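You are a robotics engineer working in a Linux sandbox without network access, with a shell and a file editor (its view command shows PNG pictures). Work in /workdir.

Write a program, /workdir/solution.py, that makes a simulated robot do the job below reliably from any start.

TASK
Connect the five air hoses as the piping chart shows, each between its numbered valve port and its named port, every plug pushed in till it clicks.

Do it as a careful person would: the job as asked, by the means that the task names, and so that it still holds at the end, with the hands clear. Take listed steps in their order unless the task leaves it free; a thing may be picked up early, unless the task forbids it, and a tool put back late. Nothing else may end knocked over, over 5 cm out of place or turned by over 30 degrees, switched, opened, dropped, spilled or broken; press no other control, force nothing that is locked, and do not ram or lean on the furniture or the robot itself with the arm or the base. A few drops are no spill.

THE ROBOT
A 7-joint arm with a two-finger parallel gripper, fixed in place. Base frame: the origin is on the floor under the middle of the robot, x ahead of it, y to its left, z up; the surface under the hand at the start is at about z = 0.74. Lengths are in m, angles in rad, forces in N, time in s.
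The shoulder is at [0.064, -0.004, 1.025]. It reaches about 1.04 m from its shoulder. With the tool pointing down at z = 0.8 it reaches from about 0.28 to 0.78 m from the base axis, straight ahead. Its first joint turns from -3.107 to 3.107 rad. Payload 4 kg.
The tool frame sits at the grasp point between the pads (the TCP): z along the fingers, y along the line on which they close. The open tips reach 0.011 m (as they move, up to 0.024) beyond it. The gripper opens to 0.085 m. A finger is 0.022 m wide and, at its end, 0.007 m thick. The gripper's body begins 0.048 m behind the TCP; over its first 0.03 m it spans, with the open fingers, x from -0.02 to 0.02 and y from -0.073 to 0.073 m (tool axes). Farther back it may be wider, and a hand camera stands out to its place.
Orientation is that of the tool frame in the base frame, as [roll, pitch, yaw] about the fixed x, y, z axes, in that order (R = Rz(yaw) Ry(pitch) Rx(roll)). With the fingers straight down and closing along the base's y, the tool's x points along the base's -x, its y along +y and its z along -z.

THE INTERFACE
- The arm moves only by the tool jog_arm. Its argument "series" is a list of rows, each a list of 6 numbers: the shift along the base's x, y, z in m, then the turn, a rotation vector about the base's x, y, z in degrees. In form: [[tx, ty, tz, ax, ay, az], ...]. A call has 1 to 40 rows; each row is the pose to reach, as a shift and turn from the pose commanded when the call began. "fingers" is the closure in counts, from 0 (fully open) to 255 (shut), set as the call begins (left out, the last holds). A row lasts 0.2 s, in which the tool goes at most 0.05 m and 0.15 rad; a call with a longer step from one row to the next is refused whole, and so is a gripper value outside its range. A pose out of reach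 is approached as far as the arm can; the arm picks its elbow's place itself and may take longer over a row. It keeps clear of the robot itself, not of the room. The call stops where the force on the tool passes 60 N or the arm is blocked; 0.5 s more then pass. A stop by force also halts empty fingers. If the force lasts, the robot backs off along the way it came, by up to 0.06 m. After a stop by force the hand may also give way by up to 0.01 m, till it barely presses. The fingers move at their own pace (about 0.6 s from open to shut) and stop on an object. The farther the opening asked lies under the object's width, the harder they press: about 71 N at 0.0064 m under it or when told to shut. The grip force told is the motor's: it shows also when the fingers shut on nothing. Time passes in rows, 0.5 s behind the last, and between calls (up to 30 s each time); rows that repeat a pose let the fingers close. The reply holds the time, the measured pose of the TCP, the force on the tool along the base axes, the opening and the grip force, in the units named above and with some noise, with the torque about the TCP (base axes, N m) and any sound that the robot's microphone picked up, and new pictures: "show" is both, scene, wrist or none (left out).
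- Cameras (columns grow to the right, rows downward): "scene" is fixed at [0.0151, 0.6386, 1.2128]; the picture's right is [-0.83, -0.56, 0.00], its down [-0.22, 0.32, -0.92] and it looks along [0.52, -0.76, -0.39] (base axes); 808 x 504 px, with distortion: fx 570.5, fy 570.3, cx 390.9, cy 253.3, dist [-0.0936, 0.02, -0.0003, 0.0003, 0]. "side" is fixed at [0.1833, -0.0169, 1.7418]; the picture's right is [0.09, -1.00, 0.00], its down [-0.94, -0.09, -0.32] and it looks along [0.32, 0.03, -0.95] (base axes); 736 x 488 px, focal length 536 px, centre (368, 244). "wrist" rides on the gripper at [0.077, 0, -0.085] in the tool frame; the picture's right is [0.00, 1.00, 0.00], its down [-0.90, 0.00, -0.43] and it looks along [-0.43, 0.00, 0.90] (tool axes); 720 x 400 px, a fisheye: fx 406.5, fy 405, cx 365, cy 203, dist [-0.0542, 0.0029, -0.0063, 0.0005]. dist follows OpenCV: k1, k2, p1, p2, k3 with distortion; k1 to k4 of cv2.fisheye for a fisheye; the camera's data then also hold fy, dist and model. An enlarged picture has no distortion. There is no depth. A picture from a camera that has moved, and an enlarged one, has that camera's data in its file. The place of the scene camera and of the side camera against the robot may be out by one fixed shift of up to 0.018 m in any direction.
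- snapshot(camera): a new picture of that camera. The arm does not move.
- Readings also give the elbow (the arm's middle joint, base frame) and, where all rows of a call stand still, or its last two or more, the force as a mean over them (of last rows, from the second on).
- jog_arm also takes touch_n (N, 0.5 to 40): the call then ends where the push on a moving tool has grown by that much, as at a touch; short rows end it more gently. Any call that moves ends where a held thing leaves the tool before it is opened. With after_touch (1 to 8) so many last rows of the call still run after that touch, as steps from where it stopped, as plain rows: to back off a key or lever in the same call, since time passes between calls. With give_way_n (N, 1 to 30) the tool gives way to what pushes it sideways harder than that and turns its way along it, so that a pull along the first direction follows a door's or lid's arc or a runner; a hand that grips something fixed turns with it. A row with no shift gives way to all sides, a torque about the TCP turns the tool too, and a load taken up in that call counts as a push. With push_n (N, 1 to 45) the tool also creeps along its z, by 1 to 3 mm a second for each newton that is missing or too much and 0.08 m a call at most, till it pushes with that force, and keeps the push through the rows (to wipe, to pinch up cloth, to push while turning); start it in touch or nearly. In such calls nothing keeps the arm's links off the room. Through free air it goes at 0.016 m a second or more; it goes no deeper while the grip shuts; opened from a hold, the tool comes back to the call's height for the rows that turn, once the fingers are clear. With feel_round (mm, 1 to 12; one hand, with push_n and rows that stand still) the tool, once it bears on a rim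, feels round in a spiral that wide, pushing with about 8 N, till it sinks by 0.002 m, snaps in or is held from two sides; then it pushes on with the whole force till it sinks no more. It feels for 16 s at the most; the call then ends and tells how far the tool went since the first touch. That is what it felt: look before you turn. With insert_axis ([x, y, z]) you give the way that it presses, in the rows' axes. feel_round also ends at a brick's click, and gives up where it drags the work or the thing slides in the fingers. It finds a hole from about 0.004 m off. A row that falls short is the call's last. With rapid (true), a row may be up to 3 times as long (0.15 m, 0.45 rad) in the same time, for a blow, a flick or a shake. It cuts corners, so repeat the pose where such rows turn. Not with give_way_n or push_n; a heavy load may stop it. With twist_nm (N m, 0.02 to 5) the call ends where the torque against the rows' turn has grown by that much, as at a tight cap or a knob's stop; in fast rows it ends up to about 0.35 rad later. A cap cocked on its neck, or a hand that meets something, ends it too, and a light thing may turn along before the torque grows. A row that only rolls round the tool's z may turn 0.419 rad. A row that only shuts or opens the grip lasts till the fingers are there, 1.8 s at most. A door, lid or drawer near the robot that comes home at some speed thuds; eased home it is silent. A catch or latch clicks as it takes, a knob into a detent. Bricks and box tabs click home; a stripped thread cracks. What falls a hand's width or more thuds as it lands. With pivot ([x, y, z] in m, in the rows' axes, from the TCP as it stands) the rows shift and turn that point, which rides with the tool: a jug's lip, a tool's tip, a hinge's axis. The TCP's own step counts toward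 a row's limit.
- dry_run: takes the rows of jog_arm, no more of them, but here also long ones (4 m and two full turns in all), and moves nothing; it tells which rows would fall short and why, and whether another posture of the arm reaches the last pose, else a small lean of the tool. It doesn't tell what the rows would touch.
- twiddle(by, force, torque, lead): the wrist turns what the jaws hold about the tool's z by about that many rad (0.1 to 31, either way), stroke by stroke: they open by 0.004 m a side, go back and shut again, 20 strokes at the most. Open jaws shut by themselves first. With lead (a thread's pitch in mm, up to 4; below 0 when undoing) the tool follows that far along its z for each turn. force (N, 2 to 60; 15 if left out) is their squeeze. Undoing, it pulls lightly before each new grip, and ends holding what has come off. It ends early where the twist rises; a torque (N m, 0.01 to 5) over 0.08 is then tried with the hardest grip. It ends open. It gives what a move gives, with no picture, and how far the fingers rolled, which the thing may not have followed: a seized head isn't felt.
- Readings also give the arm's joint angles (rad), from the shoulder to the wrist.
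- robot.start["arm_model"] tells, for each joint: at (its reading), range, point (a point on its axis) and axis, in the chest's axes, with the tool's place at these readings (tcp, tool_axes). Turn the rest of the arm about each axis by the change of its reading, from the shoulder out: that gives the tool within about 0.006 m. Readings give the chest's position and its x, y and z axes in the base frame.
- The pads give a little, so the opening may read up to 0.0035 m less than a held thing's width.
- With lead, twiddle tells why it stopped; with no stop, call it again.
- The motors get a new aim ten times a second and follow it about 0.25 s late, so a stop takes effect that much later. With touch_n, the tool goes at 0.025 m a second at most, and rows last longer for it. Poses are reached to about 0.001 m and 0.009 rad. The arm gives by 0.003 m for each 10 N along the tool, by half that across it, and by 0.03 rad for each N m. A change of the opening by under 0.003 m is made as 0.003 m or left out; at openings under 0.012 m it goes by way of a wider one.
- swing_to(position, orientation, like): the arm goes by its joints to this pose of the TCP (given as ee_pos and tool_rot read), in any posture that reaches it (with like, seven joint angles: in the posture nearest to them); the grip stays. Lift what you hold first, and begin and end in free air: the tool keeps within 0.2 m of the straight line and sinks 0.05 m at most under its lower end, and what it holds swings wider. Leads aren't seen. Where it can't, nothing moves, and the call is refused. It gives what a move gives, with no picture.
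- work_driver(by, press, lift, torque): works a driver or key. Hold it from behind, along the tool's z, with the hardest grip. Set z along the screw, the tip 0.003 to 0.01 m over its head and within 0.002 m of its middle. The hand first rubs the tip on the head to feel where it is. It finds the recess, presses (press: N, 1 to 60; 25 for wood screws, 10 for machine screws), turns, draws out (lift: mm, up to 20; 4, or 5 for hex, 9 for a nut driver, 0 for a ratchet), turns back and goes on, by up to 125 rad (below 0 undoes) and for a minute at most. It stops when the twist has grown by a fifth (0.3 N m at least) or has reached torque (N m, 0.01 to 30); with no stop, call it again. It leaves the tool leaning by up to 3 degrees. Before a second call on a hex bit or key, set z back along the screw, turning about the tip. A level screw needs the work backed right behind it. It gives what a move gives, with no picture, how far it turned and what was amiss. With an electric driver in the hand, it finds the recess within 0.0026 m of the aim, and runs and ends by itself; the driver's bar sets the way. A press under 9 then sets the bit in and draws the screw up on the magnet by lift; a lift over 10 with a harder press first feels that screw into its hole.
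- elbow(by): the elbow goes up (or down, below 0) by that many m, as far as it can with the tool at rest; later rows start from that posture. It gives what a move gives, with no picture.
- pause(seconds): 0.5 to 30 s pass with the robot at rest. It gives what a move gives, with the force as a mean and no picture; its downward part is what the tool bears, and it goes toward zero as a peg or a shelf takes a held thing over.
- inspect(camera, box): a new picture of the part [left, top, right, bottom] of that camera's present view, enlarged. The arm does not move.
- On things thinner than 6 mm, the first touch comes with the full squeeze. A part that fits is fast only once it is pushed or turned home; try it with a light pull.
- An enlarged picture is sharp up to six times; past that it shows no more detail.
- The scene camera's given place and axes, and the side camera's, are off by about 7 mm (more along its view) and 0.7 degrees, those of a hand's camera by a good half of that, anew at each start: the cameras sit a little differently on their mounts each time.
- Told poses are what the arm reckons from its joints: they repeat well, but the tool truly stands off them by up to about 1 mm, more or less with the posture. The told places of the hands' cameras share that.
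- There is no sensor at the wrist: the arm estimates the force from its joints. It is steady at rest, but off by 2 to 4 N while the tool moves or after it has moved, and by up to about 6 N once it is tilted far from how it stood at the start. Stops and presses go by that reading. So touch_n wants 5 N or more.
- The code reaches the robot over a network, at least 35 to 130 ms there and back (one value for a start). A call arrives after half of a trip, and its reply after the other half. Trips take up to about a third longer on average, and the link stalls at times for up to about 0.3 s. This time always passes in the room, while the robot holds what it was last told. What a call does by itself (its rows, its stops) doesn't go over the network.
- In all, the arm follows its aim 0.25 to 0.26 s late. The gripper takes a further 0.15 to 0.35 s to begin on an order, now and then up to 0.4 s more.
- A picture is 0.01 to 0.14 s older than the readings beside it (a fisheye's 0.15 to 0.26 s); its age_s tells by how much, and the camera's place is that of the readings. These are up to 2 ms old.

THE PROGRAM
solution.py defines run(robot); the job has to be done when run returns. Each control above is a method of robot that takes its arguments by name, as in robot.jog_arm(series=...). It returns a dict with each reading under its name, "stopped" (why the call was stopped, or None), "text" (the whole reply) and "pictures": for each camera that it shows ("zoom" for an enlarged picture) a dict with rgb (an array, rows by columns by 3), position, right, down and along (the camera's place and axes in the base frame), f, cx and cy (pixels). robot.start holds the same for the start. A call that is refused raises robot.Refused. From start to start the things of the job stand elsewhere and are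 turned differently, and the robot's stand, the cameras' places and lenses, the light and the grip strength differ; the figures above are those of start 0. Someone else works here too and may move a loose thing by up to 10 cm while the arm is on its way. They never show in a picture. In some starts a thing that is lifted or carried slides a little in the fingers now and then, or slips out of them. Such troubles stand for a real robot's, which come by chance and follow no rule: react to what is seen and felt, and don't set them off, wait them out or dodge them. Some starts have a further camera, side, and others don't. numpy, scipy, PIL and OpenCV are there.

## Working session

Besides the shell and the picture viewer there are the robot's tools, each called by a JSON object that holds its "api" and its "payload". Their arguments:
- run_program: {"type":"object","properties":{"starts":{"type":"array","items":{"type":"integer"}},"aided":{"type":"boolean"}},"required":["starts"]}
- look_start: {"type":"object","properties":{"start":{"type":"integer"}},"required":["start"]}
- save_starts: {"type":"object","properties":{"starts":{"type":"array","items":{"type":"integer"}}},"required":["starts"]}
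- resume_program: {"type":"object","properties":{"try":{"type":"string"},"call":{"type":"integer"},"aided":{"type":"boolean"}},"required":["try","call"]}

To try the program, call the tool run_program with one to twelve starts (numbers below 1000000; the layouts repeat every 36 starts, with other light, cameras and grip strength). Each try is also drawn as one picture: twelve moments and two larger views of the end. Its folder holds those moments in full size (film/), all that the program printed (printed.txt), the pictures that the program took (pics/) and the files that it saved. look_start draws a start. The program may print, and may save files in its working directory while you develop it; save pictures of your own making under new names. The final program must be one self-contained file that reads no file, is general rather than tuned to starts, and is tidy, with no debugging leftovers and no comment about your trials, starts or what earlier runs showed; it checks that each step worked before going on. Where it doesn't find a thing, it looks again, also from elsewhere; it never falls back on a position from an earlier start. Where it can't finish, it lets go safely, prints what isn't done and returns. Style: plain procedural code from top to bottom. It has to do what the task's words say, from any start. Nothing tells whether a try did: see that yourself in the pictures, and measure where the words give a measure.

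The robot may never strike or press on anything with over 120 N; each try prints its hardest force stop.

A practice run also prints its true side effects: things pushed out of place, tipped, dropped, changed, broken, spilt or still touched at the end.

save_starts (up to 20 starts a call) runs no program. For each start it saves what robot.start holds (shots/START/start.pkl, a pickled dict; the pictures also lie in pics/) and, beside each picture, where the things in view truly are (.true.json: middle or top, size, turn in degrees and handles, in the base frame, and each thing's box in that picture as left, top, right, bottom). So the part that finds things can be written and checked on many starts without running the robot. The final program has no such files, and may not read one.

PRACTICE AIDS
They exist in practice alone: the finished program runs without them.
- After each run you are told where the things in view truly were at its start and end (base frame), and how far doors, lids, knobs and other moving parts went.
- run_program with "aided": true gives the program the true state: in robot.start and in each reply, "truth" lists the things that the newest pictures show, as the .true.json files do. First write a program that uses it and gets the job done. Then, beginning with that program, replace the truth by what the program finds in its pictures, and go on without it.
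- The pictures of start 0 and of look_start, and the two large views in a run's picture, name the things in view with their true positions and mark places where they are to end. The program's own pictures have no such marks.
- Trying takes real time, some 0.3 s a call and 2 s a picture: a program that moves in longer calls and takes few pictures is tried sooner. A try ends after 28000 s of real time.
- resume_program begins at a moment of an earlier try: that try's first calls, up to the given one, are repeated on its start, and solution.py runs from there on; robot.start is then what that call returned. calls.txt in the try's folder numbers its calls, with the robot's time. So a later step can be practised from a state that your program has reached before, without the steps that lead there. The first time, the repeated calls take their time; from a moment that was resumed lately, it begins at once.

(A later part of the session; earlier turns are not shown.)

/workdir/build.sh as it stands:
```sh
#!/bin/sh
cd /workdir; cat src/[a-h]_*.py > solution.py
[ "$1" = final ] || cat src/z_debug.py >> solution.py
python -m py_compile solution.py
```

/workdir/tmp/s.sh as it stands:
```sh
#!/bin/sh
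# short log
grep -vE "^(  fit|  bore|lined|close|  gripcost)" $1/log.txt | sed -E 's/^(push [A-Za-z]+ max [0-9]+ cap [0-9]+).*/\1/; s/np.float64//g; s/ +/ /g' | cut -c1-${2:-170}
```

{"api": "run_program", "payload": {"starts": [56,92,10,46,41,66]}}

```text
start 56: the program ran to its end; ended at 1236 s after 494 calls; force stops 0; side effects: none; picture: runs/017_start56/film.png
truly, at the start (base frame, m): yellow hose middle [0.487, 0.212, 0.744]; yellow plug middle [0.621, 0.194, 0.748], turned -115.0 degrees; yellow plug middle [0.595, 0.14, 0.748], turned -115.0 degrees; blue hose middle [0.359, 0.321, 0.744]; blue plug middle [0.492, 0.318, 0.748], turned -104.0 degrees; blue plug middle [0.477, 0.26, 0.748], turned -104.0 degrees; red hose middle [0.435, -0.058, 0.744]; red plug middle [0.569, -0.052, 0.748], turned -99.0 degrees; red plug middle [0.557, -0.111, 0.748], turned -102.0 degrees; green hose middle [0.43, 0.079, 0.744]; green plug middle [0.562, 0.088, 0.748], turned -99.0 degrees; green plug middle [0.553, 0.029, 0.748], turned -99.0 degrees; white hose middle [0.395, -0.147, 0.744]; white plug middle [0.523, -0.174, 0.748], turned -117.0 degrees; white plug middle [0.501, -0.23, 0.748], turned -121.0 degrees
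truly, at the end (base frame, m): yellow hose middle [0.485, 0.232, 0.767]; yellow plug middle [0.604, 0.33, 0.792], turned -90.0 degrees; yellow plug middle [0.604, 0.14, 0.792], turned -90.0 degrees; blue hose middle [0.48, 0.161, 0.768]; blue plug middle [0.604, 0.23, 0.792], turned -90.0 degrees; blue plug middle [0.604, 0.095, 0.792], turned -90.0 degrees; red hose middle [0.494, -0.068, 0.77]; red plug middle [0.604, 0.05, 0.792], turned -89.0 degrees; red plug middle [0.604, -0.175, 0.792], turned -89.0 degrees; green hose middle [0.481, -0.066, 0.765]; green plug middle [0.604, 0.005, 0.792], turned -90.0 degrees; green plug middle [0.604, -0.125, 0.792], turned -90.0 degrees; white hose middle [0.502, -0.118, 0.772]; white plug middle [0.604, -0.039, 0.792], turned -91.0 degrees; white plug middle [0.604, -0.264, 0.792], turned -91.0 degrees
All five hoses are connected.
rounds 14 surveys 16

start 92: the program ran to its end; ended at 1200 s after 474 calls; force stops 0; side effects: none; picture: runs/017_start92/film.png
truly, at the start (base frame, m): yellow hose middle [0.487, 0.212, 0.744]; yellow plug middle [0.621, 0.194, 0.748], turned -115.0 degrees; yellow plug middle [0.595, 0.139, 0.748], turned -115.0 degrees; blue hose middle [0.359, 0.321, 0.744]; blue plug middle [0.492, 0.318, 0.748], turned -104.0 degrees; blue plug middle [0.477, 0.26, 0.748], turned -104.0 degrees; red hose middle [0.435, -0.058, 0.744]; red plug middle [0.569, -0.053, 0.748], turned -99.0 degrees; red plug middle [0.556, -0.111, 0.748], turned -102.0 degrees; green hose middle [0.43, 0.078, 0.744]; green plug middle [0.562, 0.088, 0.748], turned -99.0 degrees; green plug middle [0.553, 0.029, 0.748], turned -99.0 degrees; white hose middle [0.395, -0.148, 0.744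]; white plug middle [0.523, -0.174, 0.748], turned -117.0 degrees; white plug middle [0.501, -0.23, 0.748], turned -121.0 degrees
truly, at the end (base frame, m): yellow hose middle [0.485, 0.231, 0.767]; yellow plug middle [0.604, 0.33, 0.792], turned -90.0 degrees; yellow plug middle [0.604, 0.14, 0.792], turned -90.0 degrees; blue hose middle [0.48, 0.161, 0.768]; blue plug middle [0.604, 0.23, 0.792], turned -90.0 degrees; blue plug middle [0.604, 0.095, 0.792], turned -90.0 degrees; red hose middle [0.489, -0.063, 0.768]; red plug middle [0.604, 0.05, 0.792], turned -90.0 degrees; red plug middle [0.604, -0.175, 0.792], turned -90.0 degrees; green hose middle [0.481, -0.066, 0.766]; green plug middle [0.604, 0.005, 0.792], turned -90.0 degrees; green plug middle [0.604, -0.125, 0.792], turned -90.0 degrees; white hose middle [0.488, -0.153, 0.771]; white plug middle [0.604, -0.04, 0.792], turned -90.0 degrees; white plug middle [0.604, -0.265, 0.792], turned -90.0 degrees
All five hoses are connected.
rounds 13 surveys 16

start 10: the program ran to its end; ended at 961 s after 394 calls; force stops 0; side effects: none; picture: runs/017_start10/film.png
truly, at the start (base frame, m): yellow hose middle [0.391, 0.076, 0.744]; yellow plug middle [0.519, 0.113, 0.748], turned -87.0 degrees; yellow plug middle [0.522, 0.053, 0.748], turned -87.0 degrees; blue hose middle [0.324, 0.157, 0.744]; blue plug middle [0.425, 0.244, 0.748], turned -62.0 degrees; blue plug middle [0.453, 0.191, 0.748], turned -62.0 degrees; red hose middle [0.377, -0.156, 0.744]; red plug middle [0.51, -0.142, 0.748], turned -97.0 degrees; red plug middle [0.502, -0.201, 0.748], turned -97.0 degrees; green hose middle [0.363, -0.012, 0.744]; green plug middle [0.494, 0.01, 0.748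], turned -93.0 degrees; green plug middle [0.49, -0.049, 0.748], turned -93.0 degrees; white hose middle [0.413, -0.39, 0.744]; white plug middle [0.541, -0.353, 0.748], turned -87.0 degrees; white plug middle [0.544, -0.413, 0.748], turned -87.0 degrees
truly, at the end (base frame, m): yellow hose middle [0.438, 0.116, 0.768]; yellow plug middle [0.554, 0.23, 0.792], turned -89.0 degrees; yellow plug middle [0.554, 0.04, 0.792], turned -90.0 degrees; blue hose middle [0.432, 0.074, 0.768]; blue plug middle [0.554, 0.13, 0.792], turned -90.0 degrees; blue plug middle [0.554, -0.005, 0.792], turned -91.0 degrees; red hose middle [0.439, -0.165, 0.766]; red plug middle [0.554, -0.05, 0.792], turned -89.0 degrees; red plug middle [0.554, -0.275, 0.792], turned -90.0 degrees; green hose middle [0.43, -0.164, 0.768]; green plug middle [0.554, -0.095, 0.792], turned -90.0 degrees; green plug middle [0.554, -0.225, 0.792], turned -90.0 degrees; white hose middle [0.439, -0.253, 0.767]; white plug middle [0.554, -0.14, 0.792], turned -90.0 degrees; white plug middle [0.554, -0.365, 0.792], turned -90.0 degrees
All five hoses are connected.
rounds 10 surveys 10

start 46: the program ran to its end; ended at 972 s after 424 calls; force stops 0; side effects: none; picture: runs/017_start46/film.png
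truly, at the start (base frame, m): yellow hose middle [0.391, 0.076, 0.744]; yellow plug middle [0.519, 0.113, 0.748], turned -87.0 degrees; yellow plug middle [0.522, 0.053, 0.748], turned -87.0 degrees; blue hose middle [0.324, 0.157, 0.744]; blue plug middle [0.424, 0.244, 0.748], turned -62.0 degrees; blue plug middle [0.452, 0.191, 0.748], turned -62.0 degrees; red hose middle [0.377, -0.156, 0.744]; red plug middle [0.51, -0.142, 0.748], turned -97.0 degrees; red plug middle [0.502, -0.201, 0.748], turned -97.0 degrees; green hose middle [0.363, -0.012, 0.744]; green plug middle [0.494, 0.011, 0.748], turned -93.0 degrees; green plug middle [0.49, -0.049, 0.748], turned -93.0 degrees; white hose middle [0.413, -0.389, 0.744]; white plug middle [0.541, -0.353, 0.748], turned -87.0 degrees; white plug middle [0.544, -0.413, 0.748], turned -87.0 degrees
truly, at the end (base frame, m): yellow hose middle [0.436, 0.124, 0.769]; yellow plug middle [0.554, 0.23, 0.792], turned -90.0 degrees; yellow plug middle [0.554, 0.04, 0.792], turned -90.0 degrees; blue hose middle [0.432, 0.085, 0.767]; blue plug middle [0.553, 0.13, 0.792], turned -91.0 degrees; blue plug middle [0.554, -0.005, 0.792], turned -90.0 degrees; red hose middle [0.439, -0.165, 0.766]; red plug middle [0.554, -0.05, 0.792], turned -89.0 degrees; red plug middle [0.554, -0.275, 0.792], turned -91.0 degrees; green hose middle [0.43, -0.164, 0.768]; green plug middle [0.554, -0.095, 0.792], turned -90.0 degrees; green plug middle [0.555, -0.225, 0.792], turned -90.0 degrees; white hose middle [0.439, -0.252, 0.767]; white plug middle [0.554, -0.14, 0.792], turned -90.0 degrees; white plug middle [0.555, -0.365, 0.792], turned -90.0 degrees
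All five hoses are connected.
rounds 10 surveys 10

start 41: the program ran to its end; ended at 1015 s after 459 calls; force stops 0; side effects: none; picture: runs/017_start41/film.png
truly, at the start (base frame, m): yellow hose middle [0.339, 0.025, 0.746]; yellow plug middle [0.461, 0.079, 0.748], turned -80.0 degrees; yellow plug middle [0.472, 0.02, 0.748], turned -80.0 degrees; blue hose middle [0.407, 0.079, 0.744]; blue plug middle [0.527, 0.136, 0.748], turned -78.0 degrees; blue plug middle [0.54, 0.077, 0.748], turned -78.0 degrees; red hose middle [0.408, -0.318, 0.744]; red plug middle [0.512, -0.235, 0.748], turned -64.0 degrees; red plug middle [0.537, -0.289, 0.748], turned -64.0 degrees; green hose middle [0.331, -0.117, 0.744]; green plug middle [0.445, -0.049, 0.748], turned -72.0 degrees; green plug middle [0.463, -0.106, 0.748], turned -72.0 degrees; white hose middle [0.346, -0.428, 0.744]; white plug middle [0.465, -0.369, 0.748], turned -77.0 degrees; white plug middle [0.479, -0.427, 0.748], turned -77.0 degrees
truly, at the end (base frame, m): yellow hose middle [0.437, 0.07, 0.768]; yellow plug middle [0.554, 0.18, 0.792], turned -90.0 degrees; yellow plug middle [0.554, -0.01, 0.792], turned -90.0 degrees; blue hose middle [0.435, 0.041, 0.769]; blue plug middle [0.554, 0.08, 0.792], turned -90.0 degrees; blue plug middle [0.554, -0.055, 0.792], turned -90.0 degrees; red hose middle [0.439, -0.214, 0.766]; red plug middle [0.554, -0.1, 0.792], turned -90.0 degrees; red plug middle [0.554, -0.325, 0.792], turned -91.0 degrees; green hose middle [0.43, -0.213, 0.769]; green plug middle [0.554, -0.145, 0.792], turned -90.0 degrees; green plug middle [0.554, -0.275, 0.792], turned -90.0 degrees; white hose middle [0.439, -0.302, 0.768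]; white plug middle [0.554, -0.19, 0.792], turned -90.0 degrees; white plug middle [0.555, -0.415, 0.792], turned -90.0 degrees
All five hoses are connected.
rounds 10 surveys 10

start 66: the program ran to its end; ended at 969 s after 405 calls; force stops 0; side effects: none; picture: runs/017_start66/film.png
truly, at the start (base frame, m): yellow hose middle [0.35, 0.058, 0.744]; yellow plug middle [0.462, 0.131, 0.748], turned -70.0 degrees; yellow plug middle [0.482, 0.075, 0.748], turned -70.0 degrees; blue hose middle [0.351, 0.249, 0.744]; blue plug middle [0.484, 0.249, 0.748], turned -103.0 degrees; blue plug middle [0.47, 0.19, 0.748], turned -103.0 degrees; red hose middle [0.269, -0.056, 0.744]; red plug middle [0.387, 0.0, 0.748], turned -82.0 degrees; red plug middle [0.404, -0.059, 0.748], turned -83.0 degrees; green hose middle [0.352, -0.086, 0.745]; green plug middle [0.468, -0.026, 0.748], turned -77.0 degrees; green plug middle [0.486, -0.084, 0.748], turned -83.0 degrees; white hose middle [0.363, -0.299, 0.744]; white plug middle [0.495, -0.287, 0.748], turned -98.0 degrees; white plug middle [0.487, -0.347, 0.748], turned -98.0 degrees
truly, at the end (base frame, m): yellow hose middle [0.436, 0.169, 0.77]; yellow plug middle [0.554, 0.28, 0.792], turned -90.0 degrees; yellow plug middle [0.554, 0.09, 0.792], turned -90.0 degrees; blue hose middle [0.433, 0.126, 0.768]; blue plug middle [0.554, 0.18, 0.792], turned -90.0 degrees; blue plug middle [0.554, 0.045, 0.792], turned -91.0 degrees; red hose middle [0.438, -0.112, 0.773]; red plug middle [0.554, 0.0, 0.792], turned -90.0 degrees; red plug middle [0.554, -0.225, 0.792], turned -90.0 degrees; green hose middle [0.431, -0.116, 0.765]; green plug middle [0.554, -0.045, 0.792],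 turned -90.0 degrees; green plug middle [0.554, -0.175, 0.792], turned -90.0 degrees; white hose middle [0.439, -0.203, 0.768]; white plug middle [0.554, -0.09, 0.792], turned -90.0 degrees; white plug middle [0.554, -0.315, 0.792], turned -90.0 degrees
All five hoses are connected.
rounds 10 surveys 10
```

```bash
cd /workdir; python tmp/sum.py 017; for d in runs/017*; do echo $d; grep "^  q " $d/log.txt | awk -F, '{printf "%.1f ", $6}'; echo; done; sh tmp/s.sh runs/017_start56 130 | grep -E "^(==|choice)"
```

```text
017_start10 r4:19 r8:20 w6:12 w9:16 g7:28 g5:21 y0:14 y2:18 b3(1.9):19 b1:15 | seat fit>=0.47 x 0.2..1.4 no=0 | surveys 10 cpu 119.
017_start41 r8:F29:34 r4:19 w6:23 w9:13 g7:F29:33 g5:21 b3:21 b1:23 y2:21 y0(1.6):23 | seat fit>=0.46 x 0.5..1.2 no=0 | surveys 10 cpu 122.
017_start46 r4:15 r8:F28:32 w6:18 w9:14 g7:34 g5:21 b3:12 b1:11 y2:21 y0:19 | seat fit>=0.50 x -1.0..1.2 no=0 | surveys 10 cpu 118.
017_start56 w6:14 w9:14 g7:29 g5:17 r4(1.2):19 r8 r8(1.7) r8 r8:30 y2:16 b3:15 y0 y0:24 b1(1.1):17 | seat fit>=0.46 x -0.6..1.6 no=0 | surveys 16 cpu 179.
      5: DRAW 0.86 (array([-16., -0., 0.]), 'astride', True, 'twist 0.00')
      5:  shift [-52.2 60.6 0. ]
      5:  dragged to [-100.4 -112.6 779. ] w 0.0159 [ 2.2 -1.7 0.1]
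      6: DRAW 1.71 (array([-34., 0., 0.]), 'astride', False, 'twist 0.00')
      6: grasp True cost 1.71 lean 0.60 open 0.024 side [8.5 8.5 0. ] slide [0. 0. 0.] w 0.0039 dz [0.5 0.1 0.6]
      6:  shift [-94.2 33.4 0. ]
      6:  dragged to [-134.2 -108.1 791.5] w 0.0039 [ 0.1 1.1 -0.2]
      7:  ! stopped in row 5: the force on the tool changed by as much a None [ -86.5 -145. 776.9] [-0.4 0.5 1.2]
      7: grasp False cost 0.67 lean 0.31 open 0.021 side [ 0. 12. 0.] slide [0. 0. 0.] w 0.0216 dz [-2.4 -0. 10.3]
      12: DRAW 0.64 (array([-26., -0., 0.]), 'astride', False, 'twist 0.00')
      12: grasp True cost 0.64 lean 0.60 open 0.024 side [0. 0. 0.] slide [0. 0. 0.] w 0.0045 dz [ 0.4 -0. 1.1]
      12:  shift [-90.5 42.6 0. ]
      12:  dragged to [-112. 200.3 792.7] w 0.0039 [-0.8 -0.4 -0.4]
017_start66 y0:25 y2:12 g7:23 g5:23 w6:26 w9:15 b3:16 b1(1.4):19 r4:17 r8(1.9):30 | seat fit>=0.47 x 0.4..1.6 no=0 | surveys 10 cpu 118.
017_start92 g7:26 g5:12 r4:20 r8 w9:24 w6:15 r8(1.2) r8:31 y2:16 y0(1.1) b3:13 y0:19 b1(1.1):22 | seat fit>=0.47 x -0.0..1.5 no=0 | surveys 16 cpu 173.
      4: grasp True cost 0.78 lean 0.32 open 0.024 side [ 0. 24. 0.] slide [ 0. -0. 0.] w 0.0045 dz [-0.6 0.3 0.1]
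      7: DRAW 1.19 (array([-16., -0., 0.]), 'astride', True, 'twist 0.00')
      7:  shift [-81.3 -58.2 0. ]
      7:  dragged to [-116.9 -232.7 791.5] w 0.016 [ 0.7 3.7 -1.8]
      11: DRAW 1.08 (array([-34., -0., 0.]), 'astride', False, 'twist 0.00')
      11: grasp True cost 1.08 lean 0.35 open 0.024 side [0. 0. 0.] slide [0. 0. 0.] w 0.0045 dz [-0.6 0. -0.1]
      11:  shift [-92.5 38. 0. ]
      11:  dragged to [-123.4 192.1 777.5] w 0.0045 [-0.3 -0.5 -1.1]
runs/017_start10
-1.5 -1.4 -1.4 -1.5 -1.4 -1.5 -1.4 -1.6 -1.6 -1.6 
runs/017_start41
-1.6 -1.4 -1.6 -1.4 -1.4 -1.4 -1.4 -1.6 -1.6 -1.6 
runs/017_start46
-1.5 -1.4 -1.4 -1.4 -1.4 -1.4 -1.4 -1.6 -1.6 -1.6 
runs/017_start56
-1.6 -1.6 -1.6 -1.6 -1.6 -1.6 -1.6 -1.6 -1.6 -1.6 -1.5 -1.6 -1.5 -1.5 -1.4 -1.6 
runs/017_start66
-1.5 -1.6 -1.6 -1.5 -1.5 -1.5 -1.5 -1.5 -1.5 -1.5 
runs/017_start92
-1.6 -1.6 -1.6 -1.7 -1.6 -1.6 -1.6 -1.6 -1.6 -1.6 -1.5 -1.6 -1.5 -1.5 -1.4 -1.6 
== step 0 t 70.3 calls 17 y(-21,90,9 -20° 1.6) y(4,142,8 -25° 1.5) b(-125,268,8 -14° 1.7) b(-139,210,8 -14° 1.5) r(-59,-159,8 -10°
choice white [ -94. -222. 749.5] port 6 failures 0
== step 1 t 155.1 calls 50 y(-21,90,9 -25° 1.6) y(4,142,8 -29° 1.5) b(-125,268,8 -20° 1.7) b(-139,210,8 -20° 1.6) r(-59,-159,8 -10
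choice white [-114. -280. 749.5] port 9 failures 0
== step 2 t 237.2 calls 82 y(-21,90,8 -20° 1.6) y(4,142,8 -29° 1.5) b(-125,268,8 -20° 1.7) b(-139,210,9 -10° 1.6) r(-59,-161,8 -10
choice green [-64. -20. 748.] port 7 failures 0
== step 3 t 327.9 calls 118 y(-21,90,9 -20° 1.6) y(4,142,8 -29° 1.5) b(-125,268,8 -20° 1.7) b(-139,210,9 -10° 1.5) r(-47,-101,8 -1
choice green [-52. 38. 748.] port 5 failures 0
== step 4 t 409.0 calls 151 y(-21,90,9 -20° 1.6) y(4,142,8 -29° 1.5) b(-125,268,8 -14° 1.7) b(-139,210,9 -10° 1.6) r(-47,-101,8 -1
choice red [ -48. -102. 748.] port 4 failures 0
== step 5 t 505.7 calls 187 y(-21,90,9 -29° 1.6) y(4,142,8 -29° 1.5) b(-125,268,8 -20° 1.7) b(-139,210,9 -10° 1.5) r(-29,-171,9 5°
choice red [ -30. -172. 749.5] port 8 failures 0
== step 6 t 571.3 calls 205 y(-21,90,8 -29° 1.6) y(4,142,8 -29° 1.5) b(-125,268,8 -14° 1.7) b(-139,210,9 -14° 1.5) r(-3,-139,11 5°
choice red [ -4. -140. 751.] port 8 failures 0
== step 7 t 631.9 calls 223 y(-21,90,9 -20° 1.6) y(4,142,8 -29° 1.5) b(-125,268,8 -20° 1.7) b(-139,210,8 -20° 1.6) r(-73,-143,8 -5
choice red [ -74. -144. 748.] port 8 failures 0
== step 8 t 681.0 calls 238 y(-21,92,8 -25° 1.6) y(2,144,8 -29° 1.5) b(-125,268,8 -14° 1.7) b(-139,210,9 -10° 1.5) r(-59,-153,8 5°
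choice red [ -60. -154. 748.] port 8 failures 0
== step 9 t 773.4 calls 276 y(-21,90,9 -20° 1.6) y(2,142,8 -29° 1.5) b(-125,268,8 -10° 1.7) b(-139,210,9 -10° 1.6)
choice yellow [-22. 90. 749.5] port 2 failures 0
== step 10 t 853.0 calls 309 b(-125,268,8 -20° 1.7) b(-139,210,8 -10° 1.7)
== step 11 t 873.0 calls 314 y(2,142,8 -25° 1.4) b(-125,268,8 -14° 1.7) b(-139,210,8 -10° 1.7)
choice blue [-140. 210. 748.] port 3 failures 0
== step 12 t 958.6 calls 347 y(2,142,8 -29° 1.4) b(-115,270,8 45° 1.6)
choice yellow [ 2. 142. 748.] port 0 failures 0
== step 13 t 1017.5 calls 364 y(-53,210,8 35° 1.6) b(-135,260,8 59° 1.6)
choice yellow [-54. 210. 748.] port 0 failures 0
== step 14 t 1102.7 calls 398 
== step 15 t 1123.5 calls 403 b(-137,260,11 55° 1.4)
choice blue [-138. 260. 751.] port 1 failures 0
```

```bash
cd /workdir && python tmp/resume.py runs/016_start56 23 3
```

```text
call 408
```

{"api": "resume_program", "payload": {"try": "016_start56", "call": 408}}

```text
start 56: the program ran to its end; ended at 1374 s after 95 calls; force stops 0; side effects: none; picture: runs/018_start56/film.png
truly, at the start (base frame, m): yellow hose middle [0.487, 0.212, 0.744]; yellow plug middle [0.621, 0.194, 0.748], turned -115.0 degrees; yellow plug middle [0.595, 0.14, 0.748], turned -115.0 degrees; blue hose middle [0.359, 0.321, 0.744]; blue plug middle [0.492, 0.318, 0.748], turned -104.0 degrees; blue plug middle [0.477, 0.26, 0.748], turned -104.0 degrees; red hose middle [0.435, -0.058, 0.744]; red plug middle [0.569, -0.052, 0.748], turned -99.0 degrees; red plug middle [0.557, -0.111, 0.748], turned -102.0 degrees; green hose middle [0.43, 0.079, 0.744]; green plug middle [0.562, 0.088, 0.748], turned -99.0 degrees; green plug middle [0.553, 0.029, 0.748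], turned -99.0 degrees; white hose middle [0.395, -0.147, 0.744]; white plug middle [0.523, -0.174, 0.748], turned -117.0 degrees; white plug middle [0.501, -0.23, 0.748], turned -121.0 degrees
truly, at the end (base frame, m): yellow hose middle [0.485, 0.232, 0.768]; yellow plug middle [0.604, 0.33, 0.792], turned -90.0 degrees; yellow plug middle [0.604, 0.14, 0.792], turned -90.0 degrees; blue hose middle [0.384, 0.329, 0.744]; blue plug middle [0.497, 0.318, 0.748], turned -116.0 degrees; blue plug middle [0.515, 0.267, 0.748], turned -113.0 degrees; red hose middle [0.492, -0.079, 0.769]; red plug middle [0.604, 0.05, 0.792], turned -90.0 degrees; red plug middle [0.604, -0.175, 0.792], turned -90.0 degrees; green hose middle [0.48, -0.055, 0.769]; green plug middle [0.604, 0.005, 0.792], turned -90.0 degrees; green plug middle [0.604, -0.125, 0.792], turned -90.0 degrees; white hose middle [0.495, -0.127, 0.77]; white plug middle [0.604, -0.04, 0.792], turned -90.0 degrees; white plug middle [0.604, -0.265, 0.792], turned -91.0 degrees; piping chart middle [0.831, 0.092, 0.873], turned -92.0 degrees
connected [0, 2, 4, 5, 6, 7, 8, 9]
rounds 3 surveys 3
```

```bash
cd /workdir; ./build.sh; sh tmp/s.sh runs/018_start56 170; grep -E "^(  q|lined)" runs/018_start56/log.txt | sed -E 's/.*q \[/[/'
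```

```text
 q [1.464, 1.021, 2.033, 1.272, -1.107, 2.049, -3.063]

== step 0 t 1150.2 calls 5 y(-33,80,8 -29° 1.6) y(4,142,8 -29° 1.5) b(-119,268,8 -29° 1.7) b(-101,218,8 -20° 1.7)
POSTURE [-0.508, 0.222, -1.62, 1.471, -2.723, -1.218, -0.414]
choice yellow [-34. 80. 748.] port 2 failures 0
grasp True cost 0.00 lean 0.32 open 0.024 side [0. 0. 0.] slide [ 0. -0. 0.] w 0.0159 dz [ 0.1 -0.2 -0.2]
push True max 17 cap 45
 q [-1.599, 0.443, -1.29, 1.468, -2.759, -1.435, 0.332]

== step 1 t 1243.6 calls 38 y(6,140,8 -25° 1.5) b(-119,266,8 -29° 1.7) b(-101,216,8 -25° 1.7)
choice yellow [ 6. 140. 748.] port 0 failures 0
DRAW 0.64 (array([-26., 0., 0.]), 'astride', False, 'twist 0.00')
grasp True cost 0.64 lean 0.60 open 0.024 side [0. 0. 0.] slide [0. 0. 0.] w 0.0045 dz [-0.2 0.3 1.4]
 shift [-99.9 4.9 0. ]
 dragged to [-120.8 161.2 792.9] w 0.0039 [-1.3 -0. 0.5]
 q [-1.59, 0.429, -1.264, 1.468, -2.775, -1.429, 0.349]

== step 2 t 1302.6 calls 55 y(-37,178,8 25° 1.7) b(-101,216,8 -25° 1.7) b(-119,268,8 -29° 1.6)
choice yellow [-38. 178. 748.] port 0 failures 0
grasp True cost 0.00 lean 0.32 open 0.024 side [0. 0. 0.] slide [0. 0. 0.] w 0.0159 dz [-0.5 -0.6 0.1]
push True max 22 cap 37
cpu 28.249718421
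[1.464, 1.021, 2.033, 1.272, -1.107, 2.049, -3.063]
[-0.11, 0.757, -0.674, 1.871, -2.037, -0.623, -1.278]
[-1.599, 0.443, -1.29, 1.468, -2.759, -1.435, 0.332]
[-1.59, 0.429, -1.264, 1.468, -2.775, -1.429, 0.349]
[0.374, 0.862, -0.536, 1.529, -2.248, -0.792, -1.333]
```

```bash
cd /workdir && ./build.sh final && python - <<'EOF'
import ast,re,collections
src=open('solution.py').read();tree=ast.parse(src)
names=[n.name for n in tree.body if isinstance(n,ast.FunctionDef)]+[t.id for n in tree.body if isinstance(n,ast.Assign) for x in n.targets for t in ast.walk(x) if isinstance(t,ast.Name)]
names+=[a.asname or a.name for n in tree.body if isinstance(n,(ast.Import,ast.ImportFrom)) for a in n.names]
used=collections.Counter(n.id for n in ast.walk(tree) if isinstance(n,ast.Name) and isinstance(n.ctx,ast.Load))
print('unused',[n for n in names if not used[n]])
for f in ast.walk(tree):
    if isinstance(f,ast.FunctionDef):
        u={n.id for n in ast.walk(f) if isinstance(n,ast.Name) and isinstance(n.ctx,ast.Load)}
        st={n.id for n in ast.walk(f) if isinstance(n,ast.Name) and isinstance(n.ctx,ast.Store)}|{a.arg for a in f.args.args}
        if st-u-{'_'}: print(f.name,st-u-{'_'})
L=src.splitlines();print(len(L),'lines')
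for i,l in enumerate(L):
    if len(l)>130: print(i+1,len(l),l)
import numpy as np
from scipy.spatial.transform import Rotation
print(Rotation.identity().apply(np.zeros((0,3))).shape, np.bincount([],minlength=3))
EOF
```

```text
unused []
1234 lines
141 136         options["fingers"] = int(np.clip(np.interp(opening, [0, 0.008, 0.0308, 0.0348, FULL_OPENING], [255, 226, 165, 150, 0]), 0, 255))
152 131     return jog(job, part * shift, part * turn, **options)["stopped"] is None and np.linalg.norm(job["position"] - position) < 0.006
229 143             found = find_buttons(view_of(job, picture_of(job, (TABLE_Z + PORT_HEIGHT) * UP, 0, 0.25, 0.33))) or (BUTTON_SETBACK * AHEAD, AHEAD)
326 142     pictures = [picture_of(job, (side + nudge) * LEFT + height * UP, yaw, lean + abs(nudge), distance) for side, yaw, lean, distance in looks]
361 142         count, parts, stats, _ = cv2.connectedComponentsWithStats(cv2.morphologyEx(mask.astype(np.uint8), cv2.MORPH_CLOSE, np.ones((3, 141))))
474 135         yield yaw, (body / body.sum() - rim / rim.sum()).astype(np.float32), (tail / tail.sum() - nose / nose.sum()).astype(np.float32)
486 133         own, other = (np.pad(cells, ((0, 0), (32, 32), (32, 32)))[:, row:row + 65, column:column + 65] for cells in (filled, others))
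491 136         layer = np.maximum(layer, 0.5 * other[GRID_Z > z].any(0) * ndimage.binary_dilation(layer > 0.5, iterations=3), dtype=np.float32)
634 136             tries = np.concatenate([best, parent + np.where(dice.random((170, 1)) < 0.25, rocking, 0.6 * (first - second) + jitter)], 1)
719 145     rigid, soft = (points[np.linalg.norm((points - grip["position"])[:, :2], axis=1) < reach] for points, reach in ((rigid, 0.13), (soft, 0.12)))
728 142                 + np.interp(finger_clearance(np.r_[hoses, stiff] - shifts[:, None], opening), [-0.008, -0.002, 0.001, 0.005], [5, 2, 0.4, 0]))
731 149     costs = np.maximum(cost_at(slides, lying), cost_at(sides, lying[:0])) + np.interp(np.linalg.norm(slides, axis=1), [0, 0.02, 0.06], [0, 0.7, 1.2])
735 134     sweeps = cost_at(entry + to_tool.apply(sides), hanging) + np.interp(np.linalg.norm(sides, axis=1), [0, 0.012, 0.036], [0, 0.4, 1])
736 136     return dict(grip, cost=grip["cost"] + costs.min() + sweeps.min(), slide=grip["slides"][costs.argmin()], side=sides[sweeps.argmin()])
757 132         near = points[(np.linalg.norm((points - ahead)[:, :2], axis=1) < 0.008) & (np.abs(points[:, 2] - ahead[2]) < 0.008)] - ahead
768 135     for grip in sorted((dict(grip, cost=grip["cost"] + whim * job["dice"].random()) for grip in grips), key=lambda grip: grip["cost"]):
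783 143             yield dict(grip_on(place, yaw + twist, radius, lean, opening + 0.022 * abs(twist)), cost=cost + 0.5 * abs(lean - 0.1) + abs(twist))
788 143                for grip in grips(plug["middle"] - setback * heading(plug["yaw"]), plug["yaw"], PLUG_RADIUS, opening, cost + 15 * abs(setback))]
791 144         soft = np.vstack([points[np.linalg.norm(np.cross(points - place, heading(yaw)), axis=1) > 0.007] if colour == plug["colour"] else points
812 139     points[:, 2] = floor + sum((z - floor) * np.interp(far, [0.02, 0.19], [1, 0]) for z, far in ((start[2], run), (end[2], run[-1] - run)))
828 131     grips = [grip_on(plug["middle"] - 0.009 * heading(plug["yaw"]), plug["yaw"], PLUG_RADIUS, lean, 0.022) for lean in (0.3, 0.45)]
835 141     masks = [ndimage.binary_dilation(np.histogram2d(*points[:, :2].T, bins=(GRID_X[::2], GRID_Y[::2]))[0] > 2) for points in (first, second)]
871 140                 on_left = np.sign(np.cross(heading(plug["yaw"]) + heading(plugs[other]["yaw"]), plug["middle"] - plugs[other]["middle"])[2])
898 139     points = np.vstack([points[points[:, 2] > TABLE_Z + 0.02] if colour == plug["colour"] else points for colour, points in hoses.items()])
910 164         options.append((cost + 200 * outside + 0.4 * np.cos(turn) + 6 * distance + 10 * abs(shift[1]) + 0.3 * (1 + plug["failures"]) * job["dice"].random(), shift))
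1001 145         end = plug["middle"] + roomy_shift(job, plug, hoses) + Rotation.from_euler("z", yaw - grip["yaw"]).apply(grip["middle"] - plug["middle"])
1025 131     return ((along > 0.008) & (along < PLUG_TIP + 0.004) & (np.abs(across) < 0.006) & (above > 0.004) & (above < 0.033)).sum() > 30
1078 136         if bore is not None and abs(held["lean"] - before["lean"]) < 0.05 and np.linalg.norm(held["middle"] - before["middle"]) < 0.005:
1153 132     if measured is None or abs(plug["yaw"]) > MOST_YAW or grip["cost"] > GRIP_COST_LIMITS[plug["failures"] % len(GRIP_COST_LIMITS)]:
1158 138         held = {"middle": job["rotation"].inv().apply(plug["middle"] - job["position"]) * [1, 0, 1], "lean": grip["lean"] - plug["pitch"]}
1171 141         found, _, score = fit_plug(enlarge(job, middle, 60), middle, Rotation.identity(), np.array([0.004, 0.0007, 0.0005, 0.4, 0.02, 0.02]))
1189 136             job["chart"] = read_chart(view_of(job, picture_from(job, np.array([-0.15, side + nudge, TABLE_Z + 0.41]), 0, lean)), labels)
(0, 3) [0 0 0]
```

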